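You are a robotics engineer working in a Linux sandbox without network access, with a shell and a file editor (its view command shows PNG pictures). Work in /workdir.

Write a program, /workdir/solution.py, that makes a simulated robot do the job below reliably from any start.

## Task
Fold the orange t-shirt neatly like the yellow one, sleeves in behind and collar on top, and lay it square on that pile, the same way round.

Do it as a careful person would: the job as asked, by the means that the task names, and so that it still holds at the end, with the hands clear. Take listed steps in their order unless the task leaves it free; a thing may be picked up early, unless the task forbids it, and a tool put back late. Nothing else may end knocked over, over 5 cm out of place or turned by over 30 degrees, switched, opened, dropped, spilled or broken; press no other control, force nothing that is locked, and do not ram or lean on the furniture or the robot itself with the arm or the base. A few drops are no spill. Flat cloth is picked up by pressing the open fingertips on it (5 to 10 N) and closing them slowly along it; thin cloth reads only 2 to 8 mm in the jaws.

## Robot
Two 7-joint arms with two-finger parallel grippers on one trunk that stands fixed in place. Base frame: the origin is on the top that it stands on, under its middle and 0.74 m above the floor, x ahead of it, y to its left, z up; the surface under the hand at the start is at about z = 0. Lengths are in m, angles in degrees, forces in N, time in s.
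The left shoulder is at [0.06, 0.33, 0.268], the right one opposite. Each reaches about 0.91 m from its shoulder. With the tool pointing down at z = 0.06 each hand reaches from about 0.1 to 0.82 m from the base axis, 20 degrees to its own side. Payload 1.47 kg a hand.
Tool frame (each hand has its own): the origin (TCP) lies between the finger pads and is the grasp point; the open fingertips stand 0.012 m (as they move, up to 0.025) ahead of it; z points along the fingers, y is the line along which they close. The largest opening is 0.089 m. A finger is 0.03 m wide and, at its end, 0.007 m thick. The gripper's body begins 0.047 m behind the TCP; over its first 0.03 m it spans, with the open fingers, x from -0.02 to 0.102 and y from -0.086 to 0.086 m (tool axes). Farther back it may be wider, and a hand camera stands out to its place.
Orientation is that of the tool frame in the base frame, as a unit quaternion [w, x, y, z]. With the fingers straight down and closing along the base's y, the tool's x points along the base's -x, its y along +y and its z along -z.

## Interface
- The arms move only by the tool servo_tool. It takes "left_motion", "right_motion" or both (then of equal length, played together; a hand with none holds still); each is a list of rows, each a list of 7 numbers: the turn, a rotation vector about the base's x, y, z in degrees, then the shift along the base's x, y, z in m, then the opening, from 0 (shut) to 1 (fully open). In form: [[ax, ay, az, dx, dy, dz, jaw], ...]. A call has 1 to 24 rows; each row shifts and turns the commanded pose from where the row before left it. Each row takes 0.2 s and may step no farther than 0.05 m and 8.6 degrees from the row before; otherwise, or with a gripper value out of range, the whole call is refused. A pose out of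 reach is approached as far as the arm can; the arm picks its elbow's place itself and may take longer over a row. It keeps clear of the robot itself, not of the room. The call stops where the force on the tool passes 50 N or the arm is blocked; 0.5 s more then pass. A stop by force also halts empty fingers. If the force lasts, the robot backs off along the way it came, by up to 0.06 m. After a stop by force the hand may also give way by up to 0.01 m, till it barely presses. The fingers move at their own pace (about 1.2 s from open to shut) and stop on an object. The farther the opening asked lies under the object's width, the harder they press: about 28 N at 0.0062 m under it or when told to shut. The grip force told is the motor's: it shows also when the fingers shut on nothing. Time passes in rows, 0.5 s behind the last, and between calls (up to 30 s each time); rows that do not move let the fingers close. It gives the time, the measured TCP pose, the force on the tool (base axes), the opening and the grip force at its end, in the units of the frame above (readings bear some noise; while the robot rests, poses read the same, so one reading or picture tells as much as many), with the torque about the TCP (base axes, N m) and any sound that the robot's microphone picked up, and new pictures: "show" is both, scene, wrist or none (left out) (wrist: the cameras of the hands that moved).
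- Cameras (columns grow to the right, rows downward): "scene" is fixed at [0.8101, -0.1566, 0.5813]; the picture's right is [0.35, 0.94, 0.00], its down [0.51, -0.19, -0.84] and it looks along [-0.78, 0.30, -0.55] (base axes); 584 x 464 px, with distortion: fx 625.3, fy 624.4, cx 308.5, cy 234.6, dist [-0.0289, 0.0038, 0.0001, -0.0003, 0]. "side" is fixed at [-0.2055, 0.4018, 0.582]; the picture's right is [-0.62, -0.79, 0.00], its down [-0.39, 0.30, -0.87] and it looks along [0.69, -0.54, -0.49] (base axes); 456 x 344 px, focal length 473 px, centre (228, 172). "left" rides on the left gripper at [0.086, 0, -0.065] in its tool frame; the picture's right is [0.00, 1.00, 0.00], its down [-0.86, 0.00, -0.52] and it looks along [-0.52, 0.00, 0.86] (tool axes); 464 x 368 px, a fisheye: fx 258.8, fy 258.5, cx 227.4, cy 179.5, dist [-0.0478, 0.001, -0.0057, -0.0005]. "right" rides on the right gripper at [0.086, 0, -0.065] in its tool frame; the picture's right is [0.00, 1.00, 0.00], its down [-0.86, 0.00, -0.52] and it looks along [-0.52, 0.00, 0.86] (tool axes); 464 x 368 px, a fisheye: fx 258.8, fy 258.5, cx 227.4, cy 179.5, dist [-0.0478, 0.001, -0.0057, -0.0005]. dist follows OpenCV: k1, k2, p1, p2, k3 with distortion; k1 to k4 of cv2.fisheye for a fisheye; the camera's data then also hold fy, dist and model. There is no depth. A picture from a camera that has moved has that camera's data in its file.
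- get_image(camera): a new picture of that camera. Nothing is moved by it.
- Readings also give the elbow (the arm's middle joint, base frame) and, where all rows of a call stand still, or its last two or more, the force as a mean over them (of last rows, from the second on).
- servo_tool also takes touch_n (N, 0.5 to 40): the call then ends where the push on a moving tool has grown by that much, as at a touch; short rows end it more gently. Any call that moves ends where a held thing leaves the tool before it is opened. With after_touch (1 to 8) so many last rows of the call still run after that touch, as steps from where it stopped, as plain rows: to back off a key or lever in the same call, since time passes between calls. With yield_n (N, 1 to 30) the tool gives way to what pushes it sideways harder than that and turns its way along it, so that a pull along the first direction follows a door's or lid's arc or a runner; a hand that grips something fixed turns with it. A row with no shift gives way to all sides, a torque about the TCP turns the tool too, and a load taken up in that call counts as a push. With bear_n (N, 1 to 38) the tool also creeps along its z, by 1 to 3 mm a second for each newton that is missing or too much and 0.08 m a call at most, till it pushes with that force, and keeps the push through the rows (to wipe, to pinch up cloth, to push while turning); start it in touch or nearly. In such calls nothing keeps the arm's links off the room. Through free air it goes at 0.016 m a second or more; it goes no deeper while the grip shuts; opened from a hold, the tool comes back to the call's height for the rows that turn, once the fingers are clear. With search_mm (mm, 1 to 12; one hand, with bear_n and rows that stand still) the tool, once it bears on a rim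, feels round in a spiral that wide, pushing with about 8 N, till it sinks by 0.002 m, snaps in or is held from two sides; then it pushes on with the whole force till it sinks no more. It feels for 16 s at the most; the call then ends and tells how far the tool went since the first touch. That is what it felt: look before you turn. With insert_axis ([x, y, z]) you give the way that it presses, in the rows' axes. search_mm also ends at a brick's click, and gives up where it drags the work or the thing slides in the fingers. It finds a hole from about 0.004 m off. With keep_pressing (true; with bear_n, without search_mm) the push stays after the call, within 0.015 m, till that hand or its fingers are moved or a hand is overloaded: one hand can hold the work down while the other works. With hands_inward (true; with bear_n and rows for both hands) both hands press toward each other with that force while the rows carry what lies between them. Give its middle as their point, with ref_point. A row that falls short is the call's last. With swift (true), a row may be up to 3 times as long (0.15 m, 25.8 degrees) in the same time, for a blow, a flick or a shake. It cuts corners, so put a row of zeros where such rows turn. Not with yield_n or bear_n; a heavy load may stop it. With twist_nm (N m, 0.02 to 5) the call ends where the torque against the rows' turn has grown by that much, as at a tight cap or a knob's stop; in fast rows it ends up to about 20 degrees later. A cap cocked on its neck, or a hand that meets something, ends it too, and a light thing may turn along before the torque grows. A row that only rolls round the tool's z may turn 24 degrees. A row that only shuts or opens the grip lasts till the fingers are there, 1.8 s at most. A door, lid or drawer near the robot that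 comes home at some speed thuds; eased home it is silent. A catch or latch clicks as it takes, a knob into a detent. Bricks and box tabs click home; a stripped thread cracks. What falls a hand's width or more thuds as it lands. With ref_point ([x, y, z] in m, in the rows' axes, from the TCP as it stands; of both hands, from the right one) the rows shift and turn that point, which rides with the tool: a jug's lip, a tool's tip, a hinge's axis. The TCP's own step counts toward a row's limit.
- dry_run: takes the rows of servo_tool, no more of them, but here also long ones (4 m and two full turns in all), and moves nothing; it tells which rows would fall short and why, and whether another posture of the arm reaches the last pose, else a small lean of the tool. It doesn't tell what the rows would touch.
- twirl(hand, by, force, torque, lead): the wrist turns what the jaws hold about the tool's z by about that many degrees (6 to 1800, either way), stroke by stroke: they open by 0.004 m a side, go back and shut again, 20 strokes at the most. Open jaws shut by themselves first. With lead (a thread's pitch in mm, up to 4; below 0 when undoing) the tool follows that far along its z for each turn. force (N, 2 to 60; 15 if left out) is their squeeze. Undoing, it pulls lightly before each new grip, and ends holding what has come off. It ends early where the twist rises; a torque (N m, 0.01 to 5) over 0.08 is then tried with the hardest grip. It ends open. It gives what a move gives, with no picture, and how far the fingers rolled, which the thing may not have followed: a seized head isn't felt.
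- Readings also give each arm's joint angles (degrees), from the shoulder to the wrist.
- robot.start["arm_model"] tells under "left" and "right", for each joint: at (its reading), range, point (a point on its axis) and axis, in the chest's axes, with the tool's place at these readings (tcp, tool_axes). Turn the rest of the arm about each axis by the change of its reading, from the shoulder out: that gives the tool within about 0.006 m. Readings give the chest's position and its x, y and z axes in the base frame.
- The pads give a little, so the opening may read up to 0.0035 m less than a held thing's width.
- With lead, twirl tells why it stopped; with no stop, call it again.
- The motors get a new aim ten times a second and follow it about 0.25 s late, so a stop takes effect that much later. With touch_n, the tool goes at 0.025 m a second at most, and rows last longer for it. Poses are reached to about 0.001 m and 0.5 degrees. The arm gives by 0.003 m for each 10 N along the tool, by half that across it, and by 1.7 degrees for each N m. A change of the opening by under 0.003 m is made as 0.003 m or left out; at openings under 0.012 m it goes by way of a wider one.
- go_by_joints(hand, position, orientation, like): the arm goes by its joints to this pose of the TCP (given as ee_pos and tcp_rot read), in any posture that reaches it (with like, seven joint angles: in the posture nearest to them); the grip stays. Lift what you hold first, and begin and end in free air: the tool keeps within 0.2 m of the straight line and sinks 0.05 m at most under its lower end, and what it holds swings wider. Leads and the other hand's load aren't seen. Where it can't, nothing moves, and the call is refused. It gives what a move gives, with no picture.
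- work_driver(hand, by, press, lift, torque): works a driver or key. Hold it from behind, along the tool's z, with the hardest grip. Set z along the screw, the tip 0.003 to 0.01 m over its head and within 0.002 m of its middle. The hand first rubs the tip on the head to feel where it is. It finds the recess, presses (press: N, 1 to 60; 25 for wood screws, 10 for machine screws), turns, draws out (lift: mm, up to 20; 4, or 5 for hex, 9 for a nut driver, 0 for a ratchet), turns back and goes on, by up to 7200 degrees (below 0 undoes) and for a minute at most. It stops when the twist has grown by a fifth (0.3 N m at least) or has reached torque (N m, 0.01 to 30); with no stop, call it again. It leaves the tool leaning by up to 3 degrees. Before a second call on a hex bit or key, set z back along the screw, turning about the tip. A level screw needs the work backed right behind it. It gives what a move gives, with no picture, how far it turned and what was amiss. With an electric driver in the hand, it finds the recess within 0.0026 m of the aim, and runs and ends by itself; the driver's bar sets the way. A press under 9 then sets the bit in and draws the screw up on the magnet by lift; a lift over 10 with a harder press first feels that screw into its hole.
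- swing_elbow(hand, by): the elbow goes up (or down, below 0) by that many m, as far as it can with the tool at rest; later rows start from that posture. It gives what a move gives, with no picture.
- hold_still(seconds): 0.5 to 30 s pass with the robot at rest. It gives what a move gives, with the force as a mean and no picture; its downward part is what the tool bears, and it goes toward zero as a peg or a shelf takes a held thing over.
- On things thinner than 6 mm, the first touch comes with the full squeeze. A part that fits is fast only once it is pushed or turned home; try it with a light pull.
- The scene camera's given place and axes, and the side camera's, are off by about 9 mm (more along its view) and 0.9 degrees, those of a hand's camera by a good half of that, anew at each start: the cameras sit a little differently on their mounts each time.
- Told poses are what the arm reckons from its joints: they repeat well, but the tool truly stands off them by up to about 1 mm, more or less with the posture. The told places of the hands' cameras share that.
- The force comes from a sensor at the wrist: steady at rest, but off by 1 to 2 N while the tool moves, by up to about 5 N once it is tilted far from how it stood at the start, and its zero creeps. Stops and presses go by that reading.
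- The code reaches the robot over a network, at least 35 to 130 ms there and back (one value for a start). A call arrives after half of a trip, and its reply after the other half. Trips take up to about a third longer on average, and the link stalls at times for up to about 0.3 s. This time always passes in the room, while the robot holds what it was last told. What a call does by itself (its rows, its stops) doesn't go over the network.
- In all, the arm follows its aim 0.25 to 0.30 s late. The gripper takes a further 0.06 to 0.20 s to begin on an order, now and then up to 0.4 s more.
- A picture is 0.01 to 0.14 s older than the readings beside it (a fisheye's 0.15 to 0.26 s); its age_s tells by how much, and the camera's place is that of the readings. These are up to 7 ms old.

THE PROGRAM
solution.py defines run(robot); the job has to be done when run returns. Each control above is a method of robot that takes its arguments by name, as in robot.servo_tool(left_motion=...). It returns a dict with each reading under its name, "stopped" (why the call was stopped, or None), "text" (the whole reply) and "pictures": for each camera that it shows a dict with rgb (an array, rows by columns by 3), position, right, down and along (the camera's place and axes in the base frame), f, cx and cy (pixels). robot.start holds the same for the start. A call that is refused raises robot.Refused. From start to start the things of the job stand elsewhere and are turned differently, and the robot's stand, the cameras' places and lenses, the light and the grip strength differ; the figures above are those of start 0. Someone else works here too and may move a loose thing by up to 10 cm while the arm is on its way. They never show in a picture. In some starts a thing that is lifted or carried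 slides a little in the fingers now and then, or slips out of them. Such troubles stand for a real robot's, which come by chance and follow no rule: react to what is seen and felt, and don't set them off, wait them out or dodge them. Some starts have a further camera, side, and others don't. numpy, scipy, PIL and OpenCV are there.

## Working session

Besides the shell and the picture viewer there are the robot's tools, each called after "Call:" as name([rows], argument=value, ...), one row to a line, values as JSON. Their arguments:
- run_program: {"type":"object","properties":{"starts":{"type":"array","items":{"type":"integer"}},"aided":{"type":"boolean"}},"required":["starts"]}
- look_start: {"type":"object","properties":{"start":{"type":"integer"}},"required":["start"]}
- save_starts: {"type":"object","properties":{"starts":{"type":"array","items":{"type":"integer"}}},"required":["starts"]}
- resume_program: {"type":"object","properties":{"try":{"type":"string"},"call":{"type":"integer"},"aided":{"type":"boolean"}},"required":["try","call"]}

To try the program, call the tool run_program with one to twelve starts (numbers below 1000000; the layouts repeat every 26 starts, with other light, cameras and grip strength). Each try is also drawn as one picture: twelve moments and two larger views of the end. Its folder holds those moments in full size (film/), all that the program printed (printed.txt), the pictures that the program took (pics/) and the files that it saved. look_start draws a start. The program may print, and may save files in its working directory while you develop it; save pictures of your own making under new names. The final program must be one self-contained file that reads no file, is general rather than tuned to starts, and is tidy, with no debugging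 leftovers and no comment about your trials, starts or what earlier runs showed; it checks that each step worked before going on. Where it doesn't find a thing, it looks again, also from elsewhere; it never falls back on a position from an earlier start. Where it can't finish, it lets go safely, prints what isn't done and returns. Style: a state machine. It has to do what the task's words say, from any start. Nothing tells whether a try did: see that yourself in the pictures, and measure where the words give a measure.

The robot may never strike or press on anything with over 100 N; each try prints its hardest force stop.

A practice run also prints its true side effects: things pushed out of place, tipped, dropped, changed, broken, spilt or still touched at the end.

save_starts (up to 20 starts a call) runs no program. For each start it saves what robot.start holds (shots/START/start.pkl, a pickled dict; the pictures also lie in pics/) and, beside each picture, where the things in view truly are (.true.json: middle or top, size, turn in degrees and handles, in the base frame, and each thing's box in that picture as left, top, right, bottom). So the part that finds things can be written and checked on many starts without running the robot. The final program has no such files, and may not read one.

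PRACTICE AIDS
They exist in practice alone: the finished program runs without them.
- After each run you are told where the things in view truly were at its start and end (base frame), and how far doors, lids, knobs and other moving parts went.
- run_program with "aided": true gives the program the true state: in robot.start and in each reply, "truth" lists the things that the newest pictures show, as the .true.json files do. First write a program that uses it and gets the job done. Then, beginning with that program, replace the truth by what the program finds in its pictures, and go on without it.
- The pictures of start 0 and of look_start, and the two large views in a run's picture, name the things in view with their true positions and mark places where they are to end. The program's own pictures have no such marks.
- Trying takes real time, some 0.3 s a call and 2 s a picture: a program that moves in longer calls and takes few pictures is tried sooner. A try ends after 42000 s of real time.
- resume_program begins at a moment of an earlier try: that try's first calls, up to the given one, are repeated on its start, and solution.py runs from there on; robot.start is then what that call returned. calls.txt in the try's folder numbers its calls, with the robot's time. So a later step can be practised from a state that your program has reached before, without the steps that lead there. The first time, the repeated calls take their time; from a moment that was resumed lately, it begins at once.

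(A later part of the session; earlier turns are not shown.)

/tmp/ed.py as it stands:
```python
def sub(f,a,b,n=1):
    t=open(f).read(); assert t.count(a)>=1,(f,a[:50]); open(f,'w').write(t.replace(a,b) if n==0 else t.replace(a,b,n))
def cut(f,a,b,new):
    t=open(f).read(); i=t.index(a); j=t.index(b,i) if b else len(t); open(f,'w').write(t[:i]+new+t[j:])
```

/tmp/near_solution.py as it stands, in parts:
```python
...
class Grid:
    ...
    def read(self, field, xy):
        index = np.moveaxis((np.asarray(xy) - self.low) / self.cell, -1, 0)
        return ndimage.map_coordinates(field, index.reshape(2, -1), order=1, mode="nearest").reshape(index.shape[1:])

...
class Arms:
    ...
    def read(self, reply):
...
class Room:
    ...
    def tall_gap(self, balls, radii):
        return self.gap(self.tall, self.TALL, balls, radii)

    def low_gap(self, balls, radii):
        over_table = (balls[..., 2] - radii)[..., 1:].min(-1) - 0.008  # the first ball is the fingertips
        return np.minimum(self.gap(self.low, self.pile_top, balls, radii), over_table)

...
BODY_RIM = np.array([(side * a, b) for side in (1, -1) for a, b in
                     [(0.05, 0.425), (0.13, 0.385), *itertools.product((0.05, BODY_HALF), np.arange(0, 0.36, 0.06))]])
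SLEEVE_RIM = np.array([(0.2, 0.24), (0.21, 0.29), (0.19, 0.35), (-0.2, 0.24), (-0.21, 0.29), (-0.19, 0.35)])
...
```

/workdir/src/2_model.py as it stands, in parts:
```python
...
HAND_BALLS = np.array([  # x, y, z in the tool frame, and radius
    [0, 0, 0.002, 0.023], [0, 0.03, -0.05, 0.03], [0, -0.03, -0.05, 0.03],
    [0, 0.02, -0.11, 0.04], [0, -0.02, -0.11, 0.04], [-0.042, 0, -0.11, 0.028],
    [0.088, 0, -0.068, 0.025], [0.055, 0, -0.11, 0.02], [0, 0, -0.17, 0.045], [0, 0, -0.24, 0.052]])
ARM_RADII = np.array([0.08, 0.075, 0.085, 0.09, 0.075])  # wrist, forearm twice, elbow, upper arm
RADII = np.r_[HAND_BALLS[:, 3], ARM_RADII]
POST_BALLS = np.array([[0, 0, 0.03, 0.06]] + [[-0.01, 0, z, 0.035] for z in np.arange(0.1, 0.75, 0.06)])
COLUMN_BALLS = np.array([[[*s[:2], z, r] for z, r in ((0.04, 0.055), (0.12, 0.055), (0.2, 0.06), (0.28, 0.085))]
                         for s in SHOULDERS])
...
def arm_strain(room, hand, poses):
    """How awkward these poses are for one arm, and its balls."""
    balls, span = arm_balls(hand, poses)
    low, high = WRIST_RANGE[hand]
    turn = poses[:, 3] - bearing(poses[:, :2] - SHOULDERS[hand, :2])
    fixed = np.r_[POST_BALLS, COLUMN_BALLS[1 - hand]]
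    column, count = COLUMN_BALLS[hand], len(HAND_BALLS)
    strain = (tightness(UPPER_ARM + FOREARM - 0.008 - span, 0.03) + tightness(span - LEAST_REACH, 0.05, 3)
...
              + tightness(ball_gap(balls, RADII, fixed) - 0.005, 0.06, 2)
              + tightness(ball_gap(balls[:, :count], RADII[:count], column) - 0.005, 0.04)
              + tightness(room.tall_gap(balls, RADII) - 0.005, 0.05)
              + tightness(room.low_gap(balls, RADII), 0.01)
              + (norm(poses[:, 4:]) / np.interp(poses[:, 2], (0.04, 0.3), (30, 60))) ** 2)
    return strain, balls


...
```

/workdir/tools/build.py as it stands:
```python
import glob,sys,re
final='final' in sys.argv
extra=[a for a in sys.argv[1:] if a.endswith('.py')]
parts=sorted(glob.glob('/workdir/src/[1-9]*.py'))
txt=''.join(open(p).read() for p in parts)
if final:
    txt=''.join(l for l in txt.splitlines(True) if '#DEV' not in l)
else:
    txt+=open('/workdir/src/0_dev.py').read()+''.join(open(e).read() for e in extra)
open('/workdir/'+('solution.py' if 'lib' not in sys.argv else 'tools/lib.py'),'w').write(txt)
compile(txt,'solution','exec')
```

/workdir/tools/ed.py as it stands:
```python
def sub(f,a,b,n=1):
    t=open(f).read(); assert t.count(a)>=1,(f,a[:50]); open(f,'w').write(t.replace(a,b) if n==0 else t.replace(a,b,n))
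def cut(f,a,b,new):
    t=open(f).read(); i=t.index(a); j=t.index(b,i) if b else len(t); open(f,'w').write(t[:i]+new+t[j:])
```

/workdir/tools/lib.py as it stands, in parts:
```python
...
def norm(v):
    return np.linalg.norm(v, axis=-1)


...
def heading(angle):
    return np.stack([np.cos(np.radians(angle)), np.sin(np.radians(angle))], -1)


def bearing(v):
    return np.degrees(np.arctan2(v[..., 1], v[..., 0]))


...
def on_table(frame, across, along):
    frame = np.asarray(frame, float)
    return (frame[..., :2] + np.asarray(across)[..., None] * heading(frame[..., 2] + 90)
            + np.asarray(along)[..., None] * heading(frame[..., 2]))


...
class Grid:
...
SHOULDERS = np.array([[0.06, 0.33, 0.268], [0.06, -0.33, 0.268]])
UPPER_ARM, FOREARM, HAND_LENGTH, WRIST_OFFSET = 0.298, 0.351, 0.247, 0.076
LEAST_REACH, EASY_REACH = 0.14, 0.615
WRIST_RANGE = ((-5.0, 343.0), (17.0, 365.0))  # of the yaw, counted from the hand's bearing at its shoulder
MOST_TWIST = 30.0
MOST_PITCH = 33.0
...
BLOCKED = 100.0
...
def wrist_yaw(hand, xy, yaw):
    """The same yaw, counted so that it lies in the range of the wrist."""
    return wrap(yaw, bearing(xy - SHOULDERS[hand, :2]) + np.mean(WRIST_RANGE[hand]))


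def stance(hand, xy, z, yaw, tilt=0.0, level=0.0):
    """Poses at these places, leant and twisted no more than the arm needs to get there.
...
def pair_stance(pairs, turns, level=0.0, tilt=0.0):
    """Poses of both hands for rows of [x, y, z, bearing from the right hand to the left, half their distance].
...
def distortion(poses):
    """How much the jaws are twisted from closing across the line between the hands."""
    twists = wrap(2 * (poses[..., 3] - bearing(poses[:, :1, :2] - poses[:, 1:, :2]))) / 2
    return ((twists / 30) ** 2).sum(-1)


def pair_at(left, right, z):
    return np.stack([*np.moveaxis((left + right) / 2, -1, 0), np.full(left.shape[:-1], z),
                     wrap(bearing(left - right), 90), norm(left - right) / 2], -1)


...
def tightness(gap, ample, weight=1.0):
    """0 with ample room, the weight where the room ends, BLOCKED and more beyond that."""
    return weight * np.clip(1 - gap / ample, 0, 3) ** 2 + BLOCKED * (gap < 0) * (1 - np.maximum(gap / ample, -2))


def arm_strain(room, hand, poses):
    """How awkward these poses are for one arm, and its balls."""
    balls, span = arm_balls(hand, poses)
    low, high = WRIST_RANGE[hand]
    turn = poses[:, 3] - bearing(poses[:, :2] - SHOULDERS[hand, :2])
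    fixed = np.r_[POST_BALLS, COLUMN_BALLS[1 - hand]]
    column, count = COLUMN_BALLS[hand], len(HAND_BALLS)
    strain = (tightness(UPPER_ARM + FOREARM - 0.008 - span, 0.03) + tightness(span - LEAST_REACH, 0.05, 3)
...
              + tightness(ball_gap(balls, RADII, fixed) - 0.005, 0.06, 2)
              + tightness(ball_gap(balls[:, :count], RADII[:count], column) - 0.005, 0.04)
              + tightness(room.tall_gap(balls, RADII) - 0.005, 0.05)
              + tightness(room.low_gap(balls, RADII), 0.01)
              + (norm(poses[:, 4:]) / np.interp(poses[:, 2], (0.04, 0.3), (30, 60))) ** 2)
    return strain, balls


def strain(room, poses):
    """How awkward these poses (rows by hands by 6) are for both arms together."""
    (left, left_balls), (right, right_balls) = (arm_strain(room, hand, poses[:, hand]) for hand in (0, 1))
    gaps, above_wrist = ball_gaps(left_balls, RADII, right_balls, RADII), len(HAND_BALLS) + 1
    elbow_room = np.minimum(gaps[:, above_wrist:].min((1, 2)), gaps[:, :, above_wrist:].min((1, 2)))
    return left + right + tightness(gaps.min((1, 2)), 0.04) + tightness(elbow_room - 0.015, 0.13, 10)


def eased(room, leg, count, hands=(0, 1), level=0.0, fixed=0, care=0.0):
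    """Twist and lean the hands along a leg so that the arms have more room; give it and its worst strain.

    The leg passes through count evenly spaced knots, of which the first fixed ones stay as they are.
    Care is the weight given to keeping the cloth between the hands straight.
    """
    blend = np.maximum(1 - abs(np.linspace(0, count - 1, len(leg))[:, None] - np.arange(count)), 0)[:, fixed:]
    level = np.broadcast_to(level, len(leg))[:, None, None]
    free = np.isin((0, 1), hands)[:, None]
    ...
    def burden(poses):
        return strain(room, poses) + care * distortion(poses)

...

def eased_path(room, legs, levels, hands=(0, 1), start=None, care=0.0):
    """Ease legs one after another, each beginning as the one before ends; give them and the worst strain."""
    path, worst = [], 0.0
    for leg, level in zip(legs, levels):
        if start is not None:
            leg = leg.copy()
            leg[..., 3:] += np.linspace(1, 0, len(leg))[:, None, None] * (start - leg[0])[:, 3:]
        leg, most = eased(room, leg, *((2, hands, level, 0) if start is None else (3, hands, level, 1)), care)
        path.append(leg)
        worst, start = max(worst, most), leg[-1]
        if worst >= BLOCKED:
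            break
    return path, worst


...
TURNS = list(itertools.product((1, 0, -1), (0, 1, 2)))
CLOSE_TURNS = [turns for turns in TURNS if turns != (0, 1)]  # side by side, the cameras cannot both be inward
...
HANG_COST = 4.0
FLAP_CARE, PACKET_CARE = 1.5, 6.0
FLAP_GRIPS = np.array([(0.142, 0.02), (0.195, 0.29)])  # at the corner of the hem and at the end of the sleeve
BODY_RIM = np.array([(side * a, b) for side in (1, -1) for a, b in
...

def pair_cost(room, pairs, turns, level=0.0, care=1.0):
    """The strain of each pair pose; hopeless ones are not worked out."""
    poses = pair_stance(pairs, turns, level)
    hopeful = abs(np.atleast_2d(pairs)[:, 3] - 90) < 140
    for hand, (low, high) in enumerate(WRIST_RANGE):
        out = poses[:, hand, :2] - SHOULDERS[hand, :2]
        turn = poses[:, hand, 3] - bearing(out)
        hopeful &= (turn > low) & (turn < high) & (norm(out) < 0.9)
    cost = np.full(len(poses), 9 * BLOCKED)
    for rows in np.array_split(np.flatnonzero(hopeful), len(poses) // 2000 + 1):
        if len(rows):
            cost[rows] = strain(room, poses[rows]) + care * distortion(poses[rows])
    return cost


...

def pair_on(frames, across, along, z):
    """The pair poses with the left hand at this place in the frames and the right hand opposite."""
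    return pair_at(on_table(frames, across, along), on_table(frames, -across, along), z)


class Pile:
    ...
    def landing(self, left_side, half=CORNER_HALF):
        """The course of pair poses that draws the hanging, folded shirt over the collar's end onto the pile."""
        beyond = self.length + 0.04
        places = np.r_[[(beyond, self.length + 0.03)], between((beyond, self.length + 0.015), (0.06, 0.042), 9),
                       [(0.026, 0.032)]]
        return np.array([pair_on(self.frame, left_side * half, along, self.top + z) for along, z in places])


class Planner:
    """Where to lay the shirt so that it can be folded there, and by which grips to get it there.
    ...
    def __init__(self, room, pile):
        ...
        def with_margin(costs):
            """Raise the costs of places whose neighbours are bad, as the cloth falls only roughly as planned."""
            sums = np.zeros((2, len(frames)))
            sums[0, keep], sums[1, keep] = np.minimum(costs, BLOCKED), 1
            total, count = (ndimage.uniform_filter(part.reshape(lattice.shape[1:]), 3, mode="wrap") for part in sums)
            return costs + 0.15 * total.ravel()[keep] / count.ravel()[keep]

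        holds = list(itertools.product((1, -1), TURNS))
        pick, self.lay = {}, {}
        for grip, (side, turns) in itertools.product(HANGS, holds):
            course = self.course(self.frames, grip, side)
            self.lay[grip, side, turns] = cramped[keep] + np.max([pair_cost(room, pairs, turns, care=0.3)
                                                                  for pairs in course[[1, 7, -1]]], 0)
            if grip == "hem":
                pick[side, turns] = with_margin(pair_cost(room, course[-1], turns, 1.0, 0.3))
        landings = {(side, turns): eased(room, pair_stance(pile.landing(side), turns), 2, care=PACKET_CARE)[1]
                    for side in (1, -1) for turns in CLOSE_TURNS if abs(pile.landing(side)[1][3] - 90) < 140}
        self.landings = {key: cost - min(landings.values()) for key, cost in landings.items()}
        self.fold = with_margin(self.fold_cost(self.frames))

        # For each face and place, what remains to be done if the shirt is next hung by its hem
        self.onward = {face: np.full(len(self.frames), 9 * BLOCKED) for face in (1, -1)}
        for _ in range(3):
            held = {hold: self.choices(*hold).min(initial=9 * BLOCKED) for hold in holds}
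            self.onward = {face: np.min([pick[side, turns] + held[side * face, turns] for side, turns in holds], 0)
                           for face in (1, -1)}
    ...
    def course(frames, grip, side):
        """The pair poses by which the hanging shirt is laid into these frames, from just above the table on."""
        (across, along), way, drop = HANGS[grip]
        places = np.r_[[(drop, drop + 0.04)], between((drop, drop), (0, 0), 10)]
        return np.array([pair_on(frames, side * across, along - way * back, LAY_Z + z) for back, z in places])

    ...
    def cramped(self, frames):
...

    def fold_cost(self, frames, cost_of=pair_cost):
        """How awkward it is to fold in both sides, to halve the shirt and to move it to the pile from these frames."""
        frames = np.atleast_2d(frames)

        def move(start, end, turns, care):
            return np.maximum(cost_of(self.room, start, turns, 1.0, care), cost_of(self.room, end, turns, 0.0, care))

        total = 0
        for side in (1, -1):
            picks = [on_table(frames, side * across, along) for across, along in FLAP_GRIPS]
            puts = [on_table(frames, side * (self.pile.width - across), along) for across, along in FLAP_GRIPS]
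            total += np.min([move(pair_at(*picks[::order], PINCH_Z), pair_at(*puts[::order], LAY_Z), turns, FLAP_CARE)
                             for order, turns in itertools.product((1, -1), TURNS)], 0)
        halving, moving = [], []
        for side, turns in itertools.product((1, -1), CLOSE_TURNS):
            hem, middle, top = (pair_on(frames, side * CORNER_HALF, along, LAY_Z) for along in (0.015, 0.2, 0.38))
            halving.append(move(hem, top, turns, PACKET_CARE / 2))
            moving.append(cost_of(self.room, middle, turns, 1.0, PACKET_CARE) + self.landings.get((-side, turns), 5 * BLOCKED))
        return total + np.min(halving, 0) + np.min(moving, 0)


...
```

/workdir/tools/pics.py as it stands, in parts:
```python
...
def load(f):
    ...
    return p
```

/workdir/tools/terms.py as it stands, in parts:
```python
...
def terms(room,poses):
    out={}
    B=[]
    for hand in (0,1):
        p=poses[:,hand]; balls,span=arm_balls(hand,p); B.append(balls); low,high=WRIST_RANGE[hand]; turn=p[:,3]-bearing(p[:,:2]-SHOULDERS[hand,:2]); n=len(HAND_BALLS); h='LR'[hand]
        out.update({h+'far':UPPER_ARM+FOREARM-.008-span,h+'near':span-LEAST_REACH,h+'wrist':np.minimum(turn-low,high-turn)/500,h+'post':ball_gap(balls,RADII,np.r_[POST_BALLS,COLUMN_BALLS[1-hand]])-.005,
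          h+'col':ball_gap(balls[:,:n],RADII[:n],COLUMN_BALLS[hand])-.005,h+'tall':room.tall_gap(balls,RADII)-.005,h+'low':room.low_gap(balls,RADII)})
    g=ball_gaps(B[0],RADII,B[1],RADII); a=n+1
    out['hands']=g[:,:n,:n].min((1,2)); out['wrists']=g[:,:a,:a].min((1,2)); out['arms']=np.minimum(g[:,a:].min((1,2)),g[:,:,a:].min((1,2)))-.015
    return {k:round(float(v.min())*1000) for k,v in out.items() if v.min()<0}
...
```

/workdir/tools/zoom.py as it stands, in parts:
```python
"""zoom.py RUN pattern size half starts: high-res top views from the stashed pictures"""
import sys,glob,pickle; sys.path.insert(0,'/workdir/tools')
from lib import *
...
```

```bash
cd /workdir && cp -r src old/src_020 && cat > /tmp/e5.py <<'E'
import sys; sys.path.insert(0,'/workdir/tools')
from ed import *
f='src/2_model.py'
sub(f,'''    turn = poses[:, 3] - bearing(poses[:, :2] - SHOULDERS[hand, :2])
    fixed''','''    out = poses[:, :2] - SHOULDERS[hand, :2]
    turn = poses[:, 3] - bearing(out)
    fixed''')
sub(f,"              + tightness(np.minimum(turn - low, high - turn), 30, 3)\n","              + tightness(norm(out) - LEAST_RADIUS, 0.05, 3) + tightness(np.minimum(turn - low, high - turn), 30, 3)\n")
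sub(f,"LEAST_REACH, EASY_REACH = 0.14, 0.615\n","LEAST_REACH, EASY_REACH = 0.13, 0.615  # from the shoulder to the wrist\nLEAST_RADIUS = 0.135  # from the column under the shoulder to the fingers\n")
cut(f,"def eased(room","def eased_path",'''def burden(room, poses, care=0.0):
    """The strain of poses of any shape. Care is the weight given to keeping the cloth between the hands straight."""
    parts = np.array_split(poses.reshape(-1, 2, 6), poses.size // 24000 + 1)
    return np.concatenate([strain(room, part) + care * distortion(part) for part in parts]).reshape(poses.shape[:-2])


def eased(room, legs, count, hands=(0, 1), level=0.0, fixed=0, care=0.0, rounds=14, samples=160):
    """Twist and lean the hands along each leg so that the arms have more room; give the legs and their worst burdens.

    The change passes through count evenly spaced knots, of which the first fixed ones stay as they are.
    """
    rows = np.arange(legs.shape[1])
    blend = np.maximum(1 - abs(np.linspace(0, count - 1, len(rows))[:, None] - np.arange(count)), 0)[:, fixed:]
    level = np.broadcast_to(level, len(rows))[:, None, None]
    free = np.isin((0, 1), hands)[:, None]

    def varied(changes, rows):
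        poses = np.repeat(legs[:, None, rows], changes.shape[1], 1)
        poses[..., 3:] += np.einsum("nk,lskhc->lsnhc", blend[rows], changes * free)
        ahead = heading(poses[..., 3])
        pitch = np.clip((poses[..., 4:] * ahead).sum(-1, keepdims=True), -MOST_PITCH, MOST_PITCH)
        poses[..., 4:] += level[rows] * free * (pitch * ahead - poses[..., 4:])
        return poses

    def costs(changes):
        burdens = burden(room, varied(changes, np.unique(np.linspace(0, rows[-1], 3 * count - 2).round().astype(int))), care)
        return burdens.max(-1) + burdens.mean(-1) + ((changes * free / [30, 60, 60]) ** 2).sum((3, 4)).mean(-1)

    random = np.random.default_rng(0)
    best = middle = np.zeros((len(legs), 1, count - fixed, 2, 3))
    spread = np.full_like(best, 18.0)
    for _ in range(rounds if costs(best).max() > 2 else 0):
        noise = random.standard_normal((samples, *best.shape[2:]))
        tries = np.concatenate([best, np.clip(middle + spread * noise, -45, 45)], 1)
        elite = np.take_along_axis(tries, np.argsort(costs(tries))[:, :samples // 10 + 2, None, None, None], 1)
        best, middle = elite[:, :1], elite.mean(1, keepdims=True)
        spread = 0.6 * elite.std(1, keepdims=True) + 0.4 * spread
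    result = varied(best, rows)[:, 0]
    return result, burden(room, result, care).max(-1)


''')
sub(f,"leg, most = eased(room, leg, *(","(leg,), (most,) = eased(room, leg[None], *(")
f='src/6_plan.py'
cut(f,"def pair_cost(","def pair_on(",'''def plain_cost(room, poses, level=0.0, care=0.0):
    """The burden of poses as they are; hopeless ones are not worked out."""
    out = poses[..., :2] - SHOULDERS[:, :2]
    turns = poses[..., 3] - bearing(out)
    low, high = np.array(WRIST_RANGE).T
    hopeful = (((turns > low) & (turns < high) & (norm(out) < 0.9)).all(-1)
               & (poses[:, 0, 1] - poses[:, 1, 1] > -0.77 * norm(poses[:, 0, :2] - poses[:, 1, :2])))
    cost = np.full(len(poses), 9 * BLOCKED)
    if hopeful.any():
        cost[hopeful] = burden(room, poses[hopeful], care)
    return cost


def rough_cost(room, poses, level=0.0, care=0.0):
    """The same, guessing that the hands can twist and lean out of a slight block."""
    cost = plain_cost(room, poses, level, care)
    return np.where((cost >= BLOCKED) & (cost < 3.5 * BLOCKED), 4 + 8 * cost / BLOCKED, cost)


def eased_cost(room, poses, level=0.0, care=0.0):
    """The same, working out whether they can."""
    cost = plain_cost(room, poses, level, care)
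    rows = (cost >= BLOCKED) & (cost < 3.5 * BLOCKED)
    if rows.any():
        cost[rows] = 2 + eased(room, poses[rows, None], 1, level=level, care=care, rounds=6, samples=24)[1]
    return cost


''')
cut(f,"            self.lay[grip, side, turns] = cramped[keep]","        self.landings =",'''            self.lay[grip, side, turns] = cramped[keep] + np.max([rough_cost(room, pair_stance(pairs, turns), 0.0, HANG_CARE)
                                                                  for pairs in course[[1, 7, -1]]], 0)
            if grip == "hem":
                pick[side, turns] = with_margin(rough_cost(room, pair_stance(course[-1], turns, 1.0), 1.0, HANG_CARE))
        ways = [(side, turns) for side in (1, -1) for turns in CLOSE_TURNS if abs(pile.landing(side)[0, 3] - 90) < 140]
        legs = np.array([pair_stance(pile.landing(side), turns) for side, turns in ways])
        landings = dict(zip(ways, eased(room, legs, 2, care=PACKET_CARE, samples=60)[1]))
''')
sub(f,"FLAP_CARE, PACKET_CARE = 1.5, 6.0","HANG_CARE, FLAP_CARE, PACKET_CARE = 0.3, 1.5, 6.0")
sub(f,"def fold_cost(self, frames, cost_of=pair_cost):","def fold_cost(self, frames, cost_of=rough_cost):")
sub(f,"return np.maximum(cost_of(self.room, start, turns, 1.0, care), cost_of(self.room, end, turns, 0.0, care))","return np.maximum(*(cost_of(self.room, pair_stance(pairs, turns, level), level, care)\n                                for pairs, level in ((start, 1.0), (end, 0.0))))")
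sub(f,"moving.append(cost_of(self.room, middle, turns, 1.0, PACKET_CARE) +","moving.append(cost_of(self.room, pair_stance(middle, turns, 1.0), 1.0, PACKET_CARE)\n                          +")
sub(f,"(0.195, 0.29)])","(0.182, 0.295)])")
E
python /tmp/e5.py && python tools/build.py lib && cat > /tmp/bind2.py <<'E'
import sys,time; sys.path.insert(0,'/workdir/tools')
import lib; from lib import *
from sheet import sheet
import pickle
for k in [int(a) for a in sys.argv[1:]]:
    r,pile=pickle.load(open(f'/tmp/world{k}.pkl','rb')); t=time.time(); p=Planner(r,pile)
    def parts(F,co):
        def c(pairs,turns,lv,care): return co(r,pair_stance(pairs,turns,lv),lv,care)
        def move(s,e,turns,care): return np.maximum(c(s,turns,1.,care),c(e,turns,0.,care))
        two=[];one=[]
        for side in (1,-1):
            picks=[on_table(F,side*a,b) for a,b in FLAP_GRIPS]; puts=[on_table(F,side*(.189-a),b) for a,b in FLAP_GRIPS]
            two.append(np.min([move(pair_at(*picks[::o],.03),pair_at(*puts[::o],.04),t_,1.5) for o,t_ in itertools.product((1,-1),TURNS)],0))
            o=0
            for a,b in zip(picks,puts):
                o=o+np.min([np.maximum(*[arm_strain(r,h,stance(h,x,.03,wrist_yaw(h,a,F[:,2]+y),0.,lv))[0] for x,lv in ((a,1.),(b,0.))]) for h in (0,1) for y in (0,180)],0)
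            one.append(o+8)
        hv=[];mv=[];pk=[]
        for side,turns in itertools.product((1,-1),CLOSE_TURNS):
            hem,mid,top=(pair_on(F,side*.066,a,.04) for a in (.015,.2,.36))
            hv.append(move(hem,top,turns,3)); cc=c(mid,turns,1.,6); pk.append(cc); mv.append(cc+p.landings.get((-side,turns),500))
        lay=np.min([np.max([c(x,t_,0.,.3) for x in p.course(F,'hem',s)[[1,7,-1]]],0) for s in (1,-1) for t_ in TURNS],0)
        return dict(cr=p.cramped(F),lay=lay,two=two[0]+two[1],any=np.minimum(two,one).sum(0),halve=np.min(hv,0),pick=np.min(pk,0),mv=np.min(mv,0))
    C=parts(p.frames,rough_cost); tot=C['cr']+C['lay']+C['any']+C['halve']+C['pick']; F=p.frames[np.argsort(tot)[:200]]; t=time.time()
    C=parts(F,eased_cost); base=C['cr']+C['lay']+C['halve']; s=''
    for n,v in dict(two=base+C['two']+C['mv'],any=base+C['any']+C['mv'],two_free=base+C['two']+C['pick'],any_free=base+C['any']+C['pick']).items():
        i=np.argmin(v); s+=f" | {n} {(v<100).sum()} {v[i]:.0f} {F[i].round(2).tolist()}"
    print(k,s,{n:round(x[i]) for n,x in C.items()},'%.0fs'%(time.time()-t),flush=True)
E
export OMP_NUM_THREADS=1 OPENBLAS_NUM_THREADS=1; echo 1 5 11 14 19 21 22 15 17 18 12 13 | tr ' ' '\n' | xargs -P2 -n1 python /tmp/bind2.py
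```

```text
5  | two 9 24 [0.5, -0.08, 105.0] | any 22 22 [0.58, 0.25, 165.0] | two_free 65 13 [0.32, -0.04, 330.0] | any_free 139 13 [0.32, -0.04, 330.0] {'cr': 3, 'lay': 1, 'two': 6, 'any': 6, 'halve': 2, 'pick': 0, 'mv': 500} 10s
1  | two 0 168 [0.39, 0.23, 0.0] | any 4 38 [0.6, 0.1, 105.0] | two_free 0 164 [0.39, 0.23, 0.0] | any_free 14 31 [0.5, 0.43, 300.0] {'cr': 2, 'lay': 7, 'two': 901, 'any': 10, 'halve': 8, 'pick': 5, 'mv': 150} 14s
14  | two 0 164 [0.3, -0.08, 120.0] | any 0 164 [0.3, -0.08, 120.0] | two_free 0 150 [0.3, -0.08, 120.0] | any_free 0 150 [0.3, -0.08, 120.0] {'cr': 7, 'lay': 11, 'two': 119, 'any': 119, 'halve': 8, 'pick': 5, 'mv': 20} 7s
11  | two 6 20 [0.56, 0.12, 150.0] | any 15 20 [0.56, 0.12, 150.0] | two_free 28 17 [0.24, 0.28, 330.0] | any_free 91 17 [0.24, 0.28, 330.0] {'cr': 3, 'lay': 1, 'two': 8, 'any': 8, 'halve': 4, 'pick': 1, 'mv': 501} 11s
19  | two 8 26 [0.14, 0.21, 300.0] | any 8 26 [0.14, 0.21, 300.0] | two_free 12 18 [0.14, 0.21, 300.0] | any_free 12 18 [0.14, 0.21, 300.0] {'cr': 5, 'lay': 5, 'two': 3, 'any': 3, 'halve': 5, 'pick': 1, 'mv': 9} 18s
21  | two 4 30 [0.48, 0.15, 195.0] | any 4 30 [0.48, 0.15, 195.0] | two_free 4 29 [0.48, 0.15, 195.0] | any_free 6 29 [0.48, 0.15, 195.0] {'cr': 3, 'lay': 5, 'two': 12, 'any': 12, 'halve': 6, 'pick': 4, 'mv': 5} 18s
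22  | two 0 615 [0.4, 0.28, 345.0] | any 0 367 [0.6, 0.1, 105.0] | two_free 0 463 [0.2, 0.21, 270.0] | any_free 0 192 [0.55, 0.43, 285.0] {'cr': 1, 'lay': 7, 'two': 1054, 'any': 18, 'halve': 157, 'pick': 9, 'mv': 336} 15s
15  | two 15 18 [0.58, 0.12, 165.0] | any 32 18 [0.58, 0.12, 165.0] | two_free 42 17 [0.32, 0.05, 75.0] | any_free 132 17 [0.22, 0.35, 0.0] {'cr': 0, 'lay': 1, 'two': 470, 'any': 12, 'halve': 2, 'pick': 1, 'mv': 501} 9s
17  | two 43 22 [0.51, 0.05, 150.0] | any 43 22 [0.51, 0.05, 150.0] | two_free 61 10 [0.24, 0.04, 60.0] | any_free 88 10 [0.24, 0.04, 60.0] {'cr': 0, 'lay': 2, 'two': 5, 'any': 5, 'halve': 2, 'pick': 1, 'mv': 23} 13s
18  | two 37 11 [0.24, -0.07, 300.0] | any 84 11 [0.24, -0.07, 300.0] | two_free 43 11 [0.24, -0.07, 300.0] | any_free 92 11 [0.24, -0.07, 300.0] {'cr': 3, 'lay': 2, 'two': 3, 'any': 3, 'halve': 2, 'pick': 1, 'mv': 1} 12s
12  | two 79 14 [0.53, 0.05, 150.0] | any 83 14 [0.53, 0.05, 150.0] | two_free 131 6 [0.27, 0.02, 60.0] | any_free 168 6 [0.27, 0.02, 60.0] {'cr': 0, 'lay': 1, 'two': 1, 'any': 1, 'halve': 2, 'pick': 1, 'mv': 24} 9s
13  | two 61 9 [0.24, -0.07, 300.0] | any 87 9 [0.24, -0.07, 300.0] | two_free 64 9 [0.24, -0.07, 300.0] | any_free 92 9 [0.24, -0.07, 300.0] {'cr': 1, 'lay': 2, 'two': 3, 'any': 3, 'halve': 2, 'pick': 1, 'mv': 1} 12s
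```

```bash
cd /workdir && cat > /tmp/e6.py <<'E'
import sys; sys.path.insert(0,'/workdir/tools')
from ed import *
f='src/2_model.py'
sub(f,"RADII = np.r_[HAND_BALLS[:, 3], ARM_RADII]\n","RADII = np.r_[HAND_BALLS[:, 3], ARM_RADII]\nBARE_RADII = np.r_[HAND_BALLS[:, 3], ARM_RADII - (0.018, 0.012, 0.01, 0, 0)]  # without what the arms keep between them\n")
sub(f,"room.tall_gap(balls, RADII) - 0.005, 0.05)","room.tall_gap(balls, BARE_RADII) - 0.005, 0.06, 2)")
sub(f,"room.low_gap(balls, RADII)","room.low_gap(balls, BARE_RADII)")
sub('tools/terms.py',"tall_gap(balls,RADII)","tall_gap(balls,BARE_RADII)")
f='/tmp/bind2.py'
sub(f,"for k in [int","""import os; V=os.environ.get('V','')
if 'c' in V:
    def cramped(self,frames):
        rd=lambda fld,rim:self.room.grid.read(fld,on_table(frames[:,None],*rim.T)).min(1)
        hard=np.where(self.room.low<=self.room.floor+1e-6,np.maximum(self.room.floor,np.minimum(self.room.tall,.05)),self.room.floor)
        return tightness(rd(hard,BODY_RIM)+.012,.06,4)+tightness(rd(hard,SLEEVE_RIM)+.05,.075,4)+tightness(rd(self.room.low,BODY_RIM*[.64,1])+.012,.1,12)
    Planner.cramped=cramped
for k in [int""")
sub(f,"            two.append(np.min([move(pair_at(*picks[::o],.03),pair_at(*puts[::o],.04),t_,1.5)","            z=.03+.042*(np.minimum(*[r.grid.read(r.low,x) for x in picks])<.03)\n            two.append(np.min([move(pair_at(*picks[::o],z),pair_at(*puts[::o],.04),t_,1.5)")
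sub(f,"stance(h,x,.03,wrist_yaw","stance(h,x,z,wrist_yaw")
sub(f,"""        for side,turns in itertools.product((1,-1),CLOSE_TURNS):
            hem,mid,top=(pair_on(F,side*.066,a,.04) for a in (.015,.2,.36))
            hv.append(move(hem,top,turns,3)); cc=c(mid,turns,1.,6); pk.append(cc); mv.append(cc+p.landings.get((-side,turns),500))
""","""        for d in (0,.1,.2) if 'e' in V else (0,):
          h_=[];p_=[];m_=[]
          for side,turns in itertools.product((1,-1),CLOSE_TURNS):
            hem,mid,top=(pair_on(F,side*.066,a,.04) for a in (.015,.2-d,.36-d))
            x=move(hem,top,turns,3)
            if d: x=np.maximum(x,c(pair_on(F,side*.066,.015-d,.04),turns,0.,3))+4+tightness(r.grid.read(r.floor,on_table(F[:,None],*np.array([(a,b) for a in (-.09,0,.09) for b in (-d,-d/2)]).T)).min(1),.03,4)
            h_.append(x); cc=c(mid,turns,1.,6); p_.append(cc); m_.append(cc+p.landings.get((-side,turns),500))
          hv.append(0*F[:,0]); pk.append(np.min(h_,0)+np.min(p_,0)); mv.append(np.min(h_,0)+np.min(m_,0))
""")
sub(f,"{n:round(x[i]) for n,x in C.items()},","")
sub(f,"tot=C['cr']+C['lay']+C['any']+C['halve']+C['pick']","tot=C['cr']+C['lay']+C['any']+C['halve']+np.minimum(C['pick']+15,C['mv'])")
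E
python /tmp/e6.py && python tools/build.py lib; export OMP_NUM_THREADS=1 OPENBLAS_NUM_THREADS=1; for V in x c e; do echo "V=$V"; echo 1 14 22 21 19 5 | tr ' ' '\n' | V=$V xargs -P2 -n1 python /tmp/bind2.py; done
```

```text
V=x
14  | two 2 31 [0.07, -0.0, 15.0] | any 2 31 [0.07, -0.0, 15.0] | two_free 2 26 [0.07, -0.0, 15.0] | any_free 2 26 [0.07, -0.0, 15.0] 8s
1  | two 0 165 [0.39, 0.23, 0.0] | any 13 37 [0.66, 0.12, 120.0] | two_free 0 160 [0.58, 0.28, 255.0] | any_free 23 33 [0.5, 0.43, 300.0] 13s
22  | two 0 439 [0.6, 0.1, 105.0] | any 1 53 [0.6, 0.1, 105.0] | two_free 0 427 [0.4, 0.28, 345.0] | any_free 1 53 [0.6, 0.1, 105.0] 16s
21  | two 7 31 [0.48, 0.15, 195.0] | any 7 31 [0.48, 0.15, 195.0] | two_free 15 27 [0.17, 0.05, 30.0] | any_free 17 27 [0.17, 0.05, 30.0] 19s
19  | two 10 29 [0.14, 0.21, 300.0] | any 10 29 [0.14, 0.21, 300.0] | two_free 21 21 [0.14, 0.21, 300.0] | any_free 21 21 [0.14, 0.21, 300.0] 19s
5  | two 39 26 [0.62, 0.02, 225.0] | any 58 21 [0.58, 0.22, 165.0] | two_free 88 15 [0.32, -0.04, 330.0] | any_free 164 15 [0.32, -0.04, 330.0] 10s
V=c
1  | two 14 31 [0.42, -0.08, 75.0] | any 43 31 [0.42, -0.08, 75.0] | two_free 16 30 [0.42, -0.08, 75.0] | any_free 73 30 [0.42, -0.08, 75.0] 13s
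14  | two 13 26 [0.42, 0.12, 225.0] | any 13 26 [0.42, 0.12, 225.0] | two_free 13 22 [0.07, 0.02, 15.0] | any_free 13 22 [0.07, 0.02, 15.0] 17s
22  | two 2 38 [0.48, 0.15, 195.0] | any 9 38 [0.48, 0.15, 195.0] | two_free 2 36 [0.48, 0.15, 195.0] | any_free 9 36 [0.48, 0.15, 195.0] 17s
21  | two 4 41 [0.18, 0.0, 45.0] | any 4 41 [0.18, 0.0, 45.0] | two_free 17 22 [0.14, 0.05, 30.0] | any_free 19 22 [0.14, 0.05, 30.0] 19s
19  | two 23 18 [0.45, 0.1, 225.0] | any 23 18 [0.45, 0.1, 225.0] | two_free 52 18 [0.45, 0.1, 225.0] | any_free 52 18 [0.45, 0.1, 225.0] 17s
5  | two 105 15 [0.53, 0.1, 150.0] | any 119 15 [0.53, 0.1, 150.0] | two_free 143 14 [0.33, -0.25, 45.0] | any_free 189 14 [0.33, -0.25, 45.0] 9s
V=e
14  | two 2 31 [0.07, -0.0, 15.0] | any 2 31 [0.07, -0.0, 15.0] | two_free 2 26 [0.07, -0.0, 15.0] | any_free 2 26 [0.07, -0.0, 15.0] 12s
1  | two 0 165 [0.39, 0.23, 0.0] | any 21 37 [0.66, 0.12, 120.0] | two_free 0 160 [0.58, 0.28, 255.0] | any_free 30 33 [0.5, 0.43, 300.0] 24s
22  | two 0 439 [0.6, 0.1, 105.0] | any 1 53 [0.6, 0.1, 105.0] | two_free 0 427 [0.4, 0.28, 345.0] | any_free 4 44 [0.5, 0.45, 315.0] 27s
21  | two 8 31 [0.48, 0.15, 195.0] | any 8 31 [0.48, 0.15, 195.0] | two_free 31 27 [0.17, 0.05, 30.0] | any_free 33 27 [0.17, 0.05, 30.0] 32s
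19  | two 10 29 [0.14, 0.21, 300.0] | any 10 29 [0.14, 0.21, 300.0] | two_free 21 21 [0.14, 0.21, 300.0] | any_free 21 21 [0.14, 0.21, 300.0] 30s
5  | two 41 26 [0.62, 0.02, 225.0] | any 60 21 [0.58, 0.22, 165.0] | two_free 89 15 [0.32, -0.04, 330.0] | any_free 166 15 [0.32, -0.04, 330.0] 16s
```

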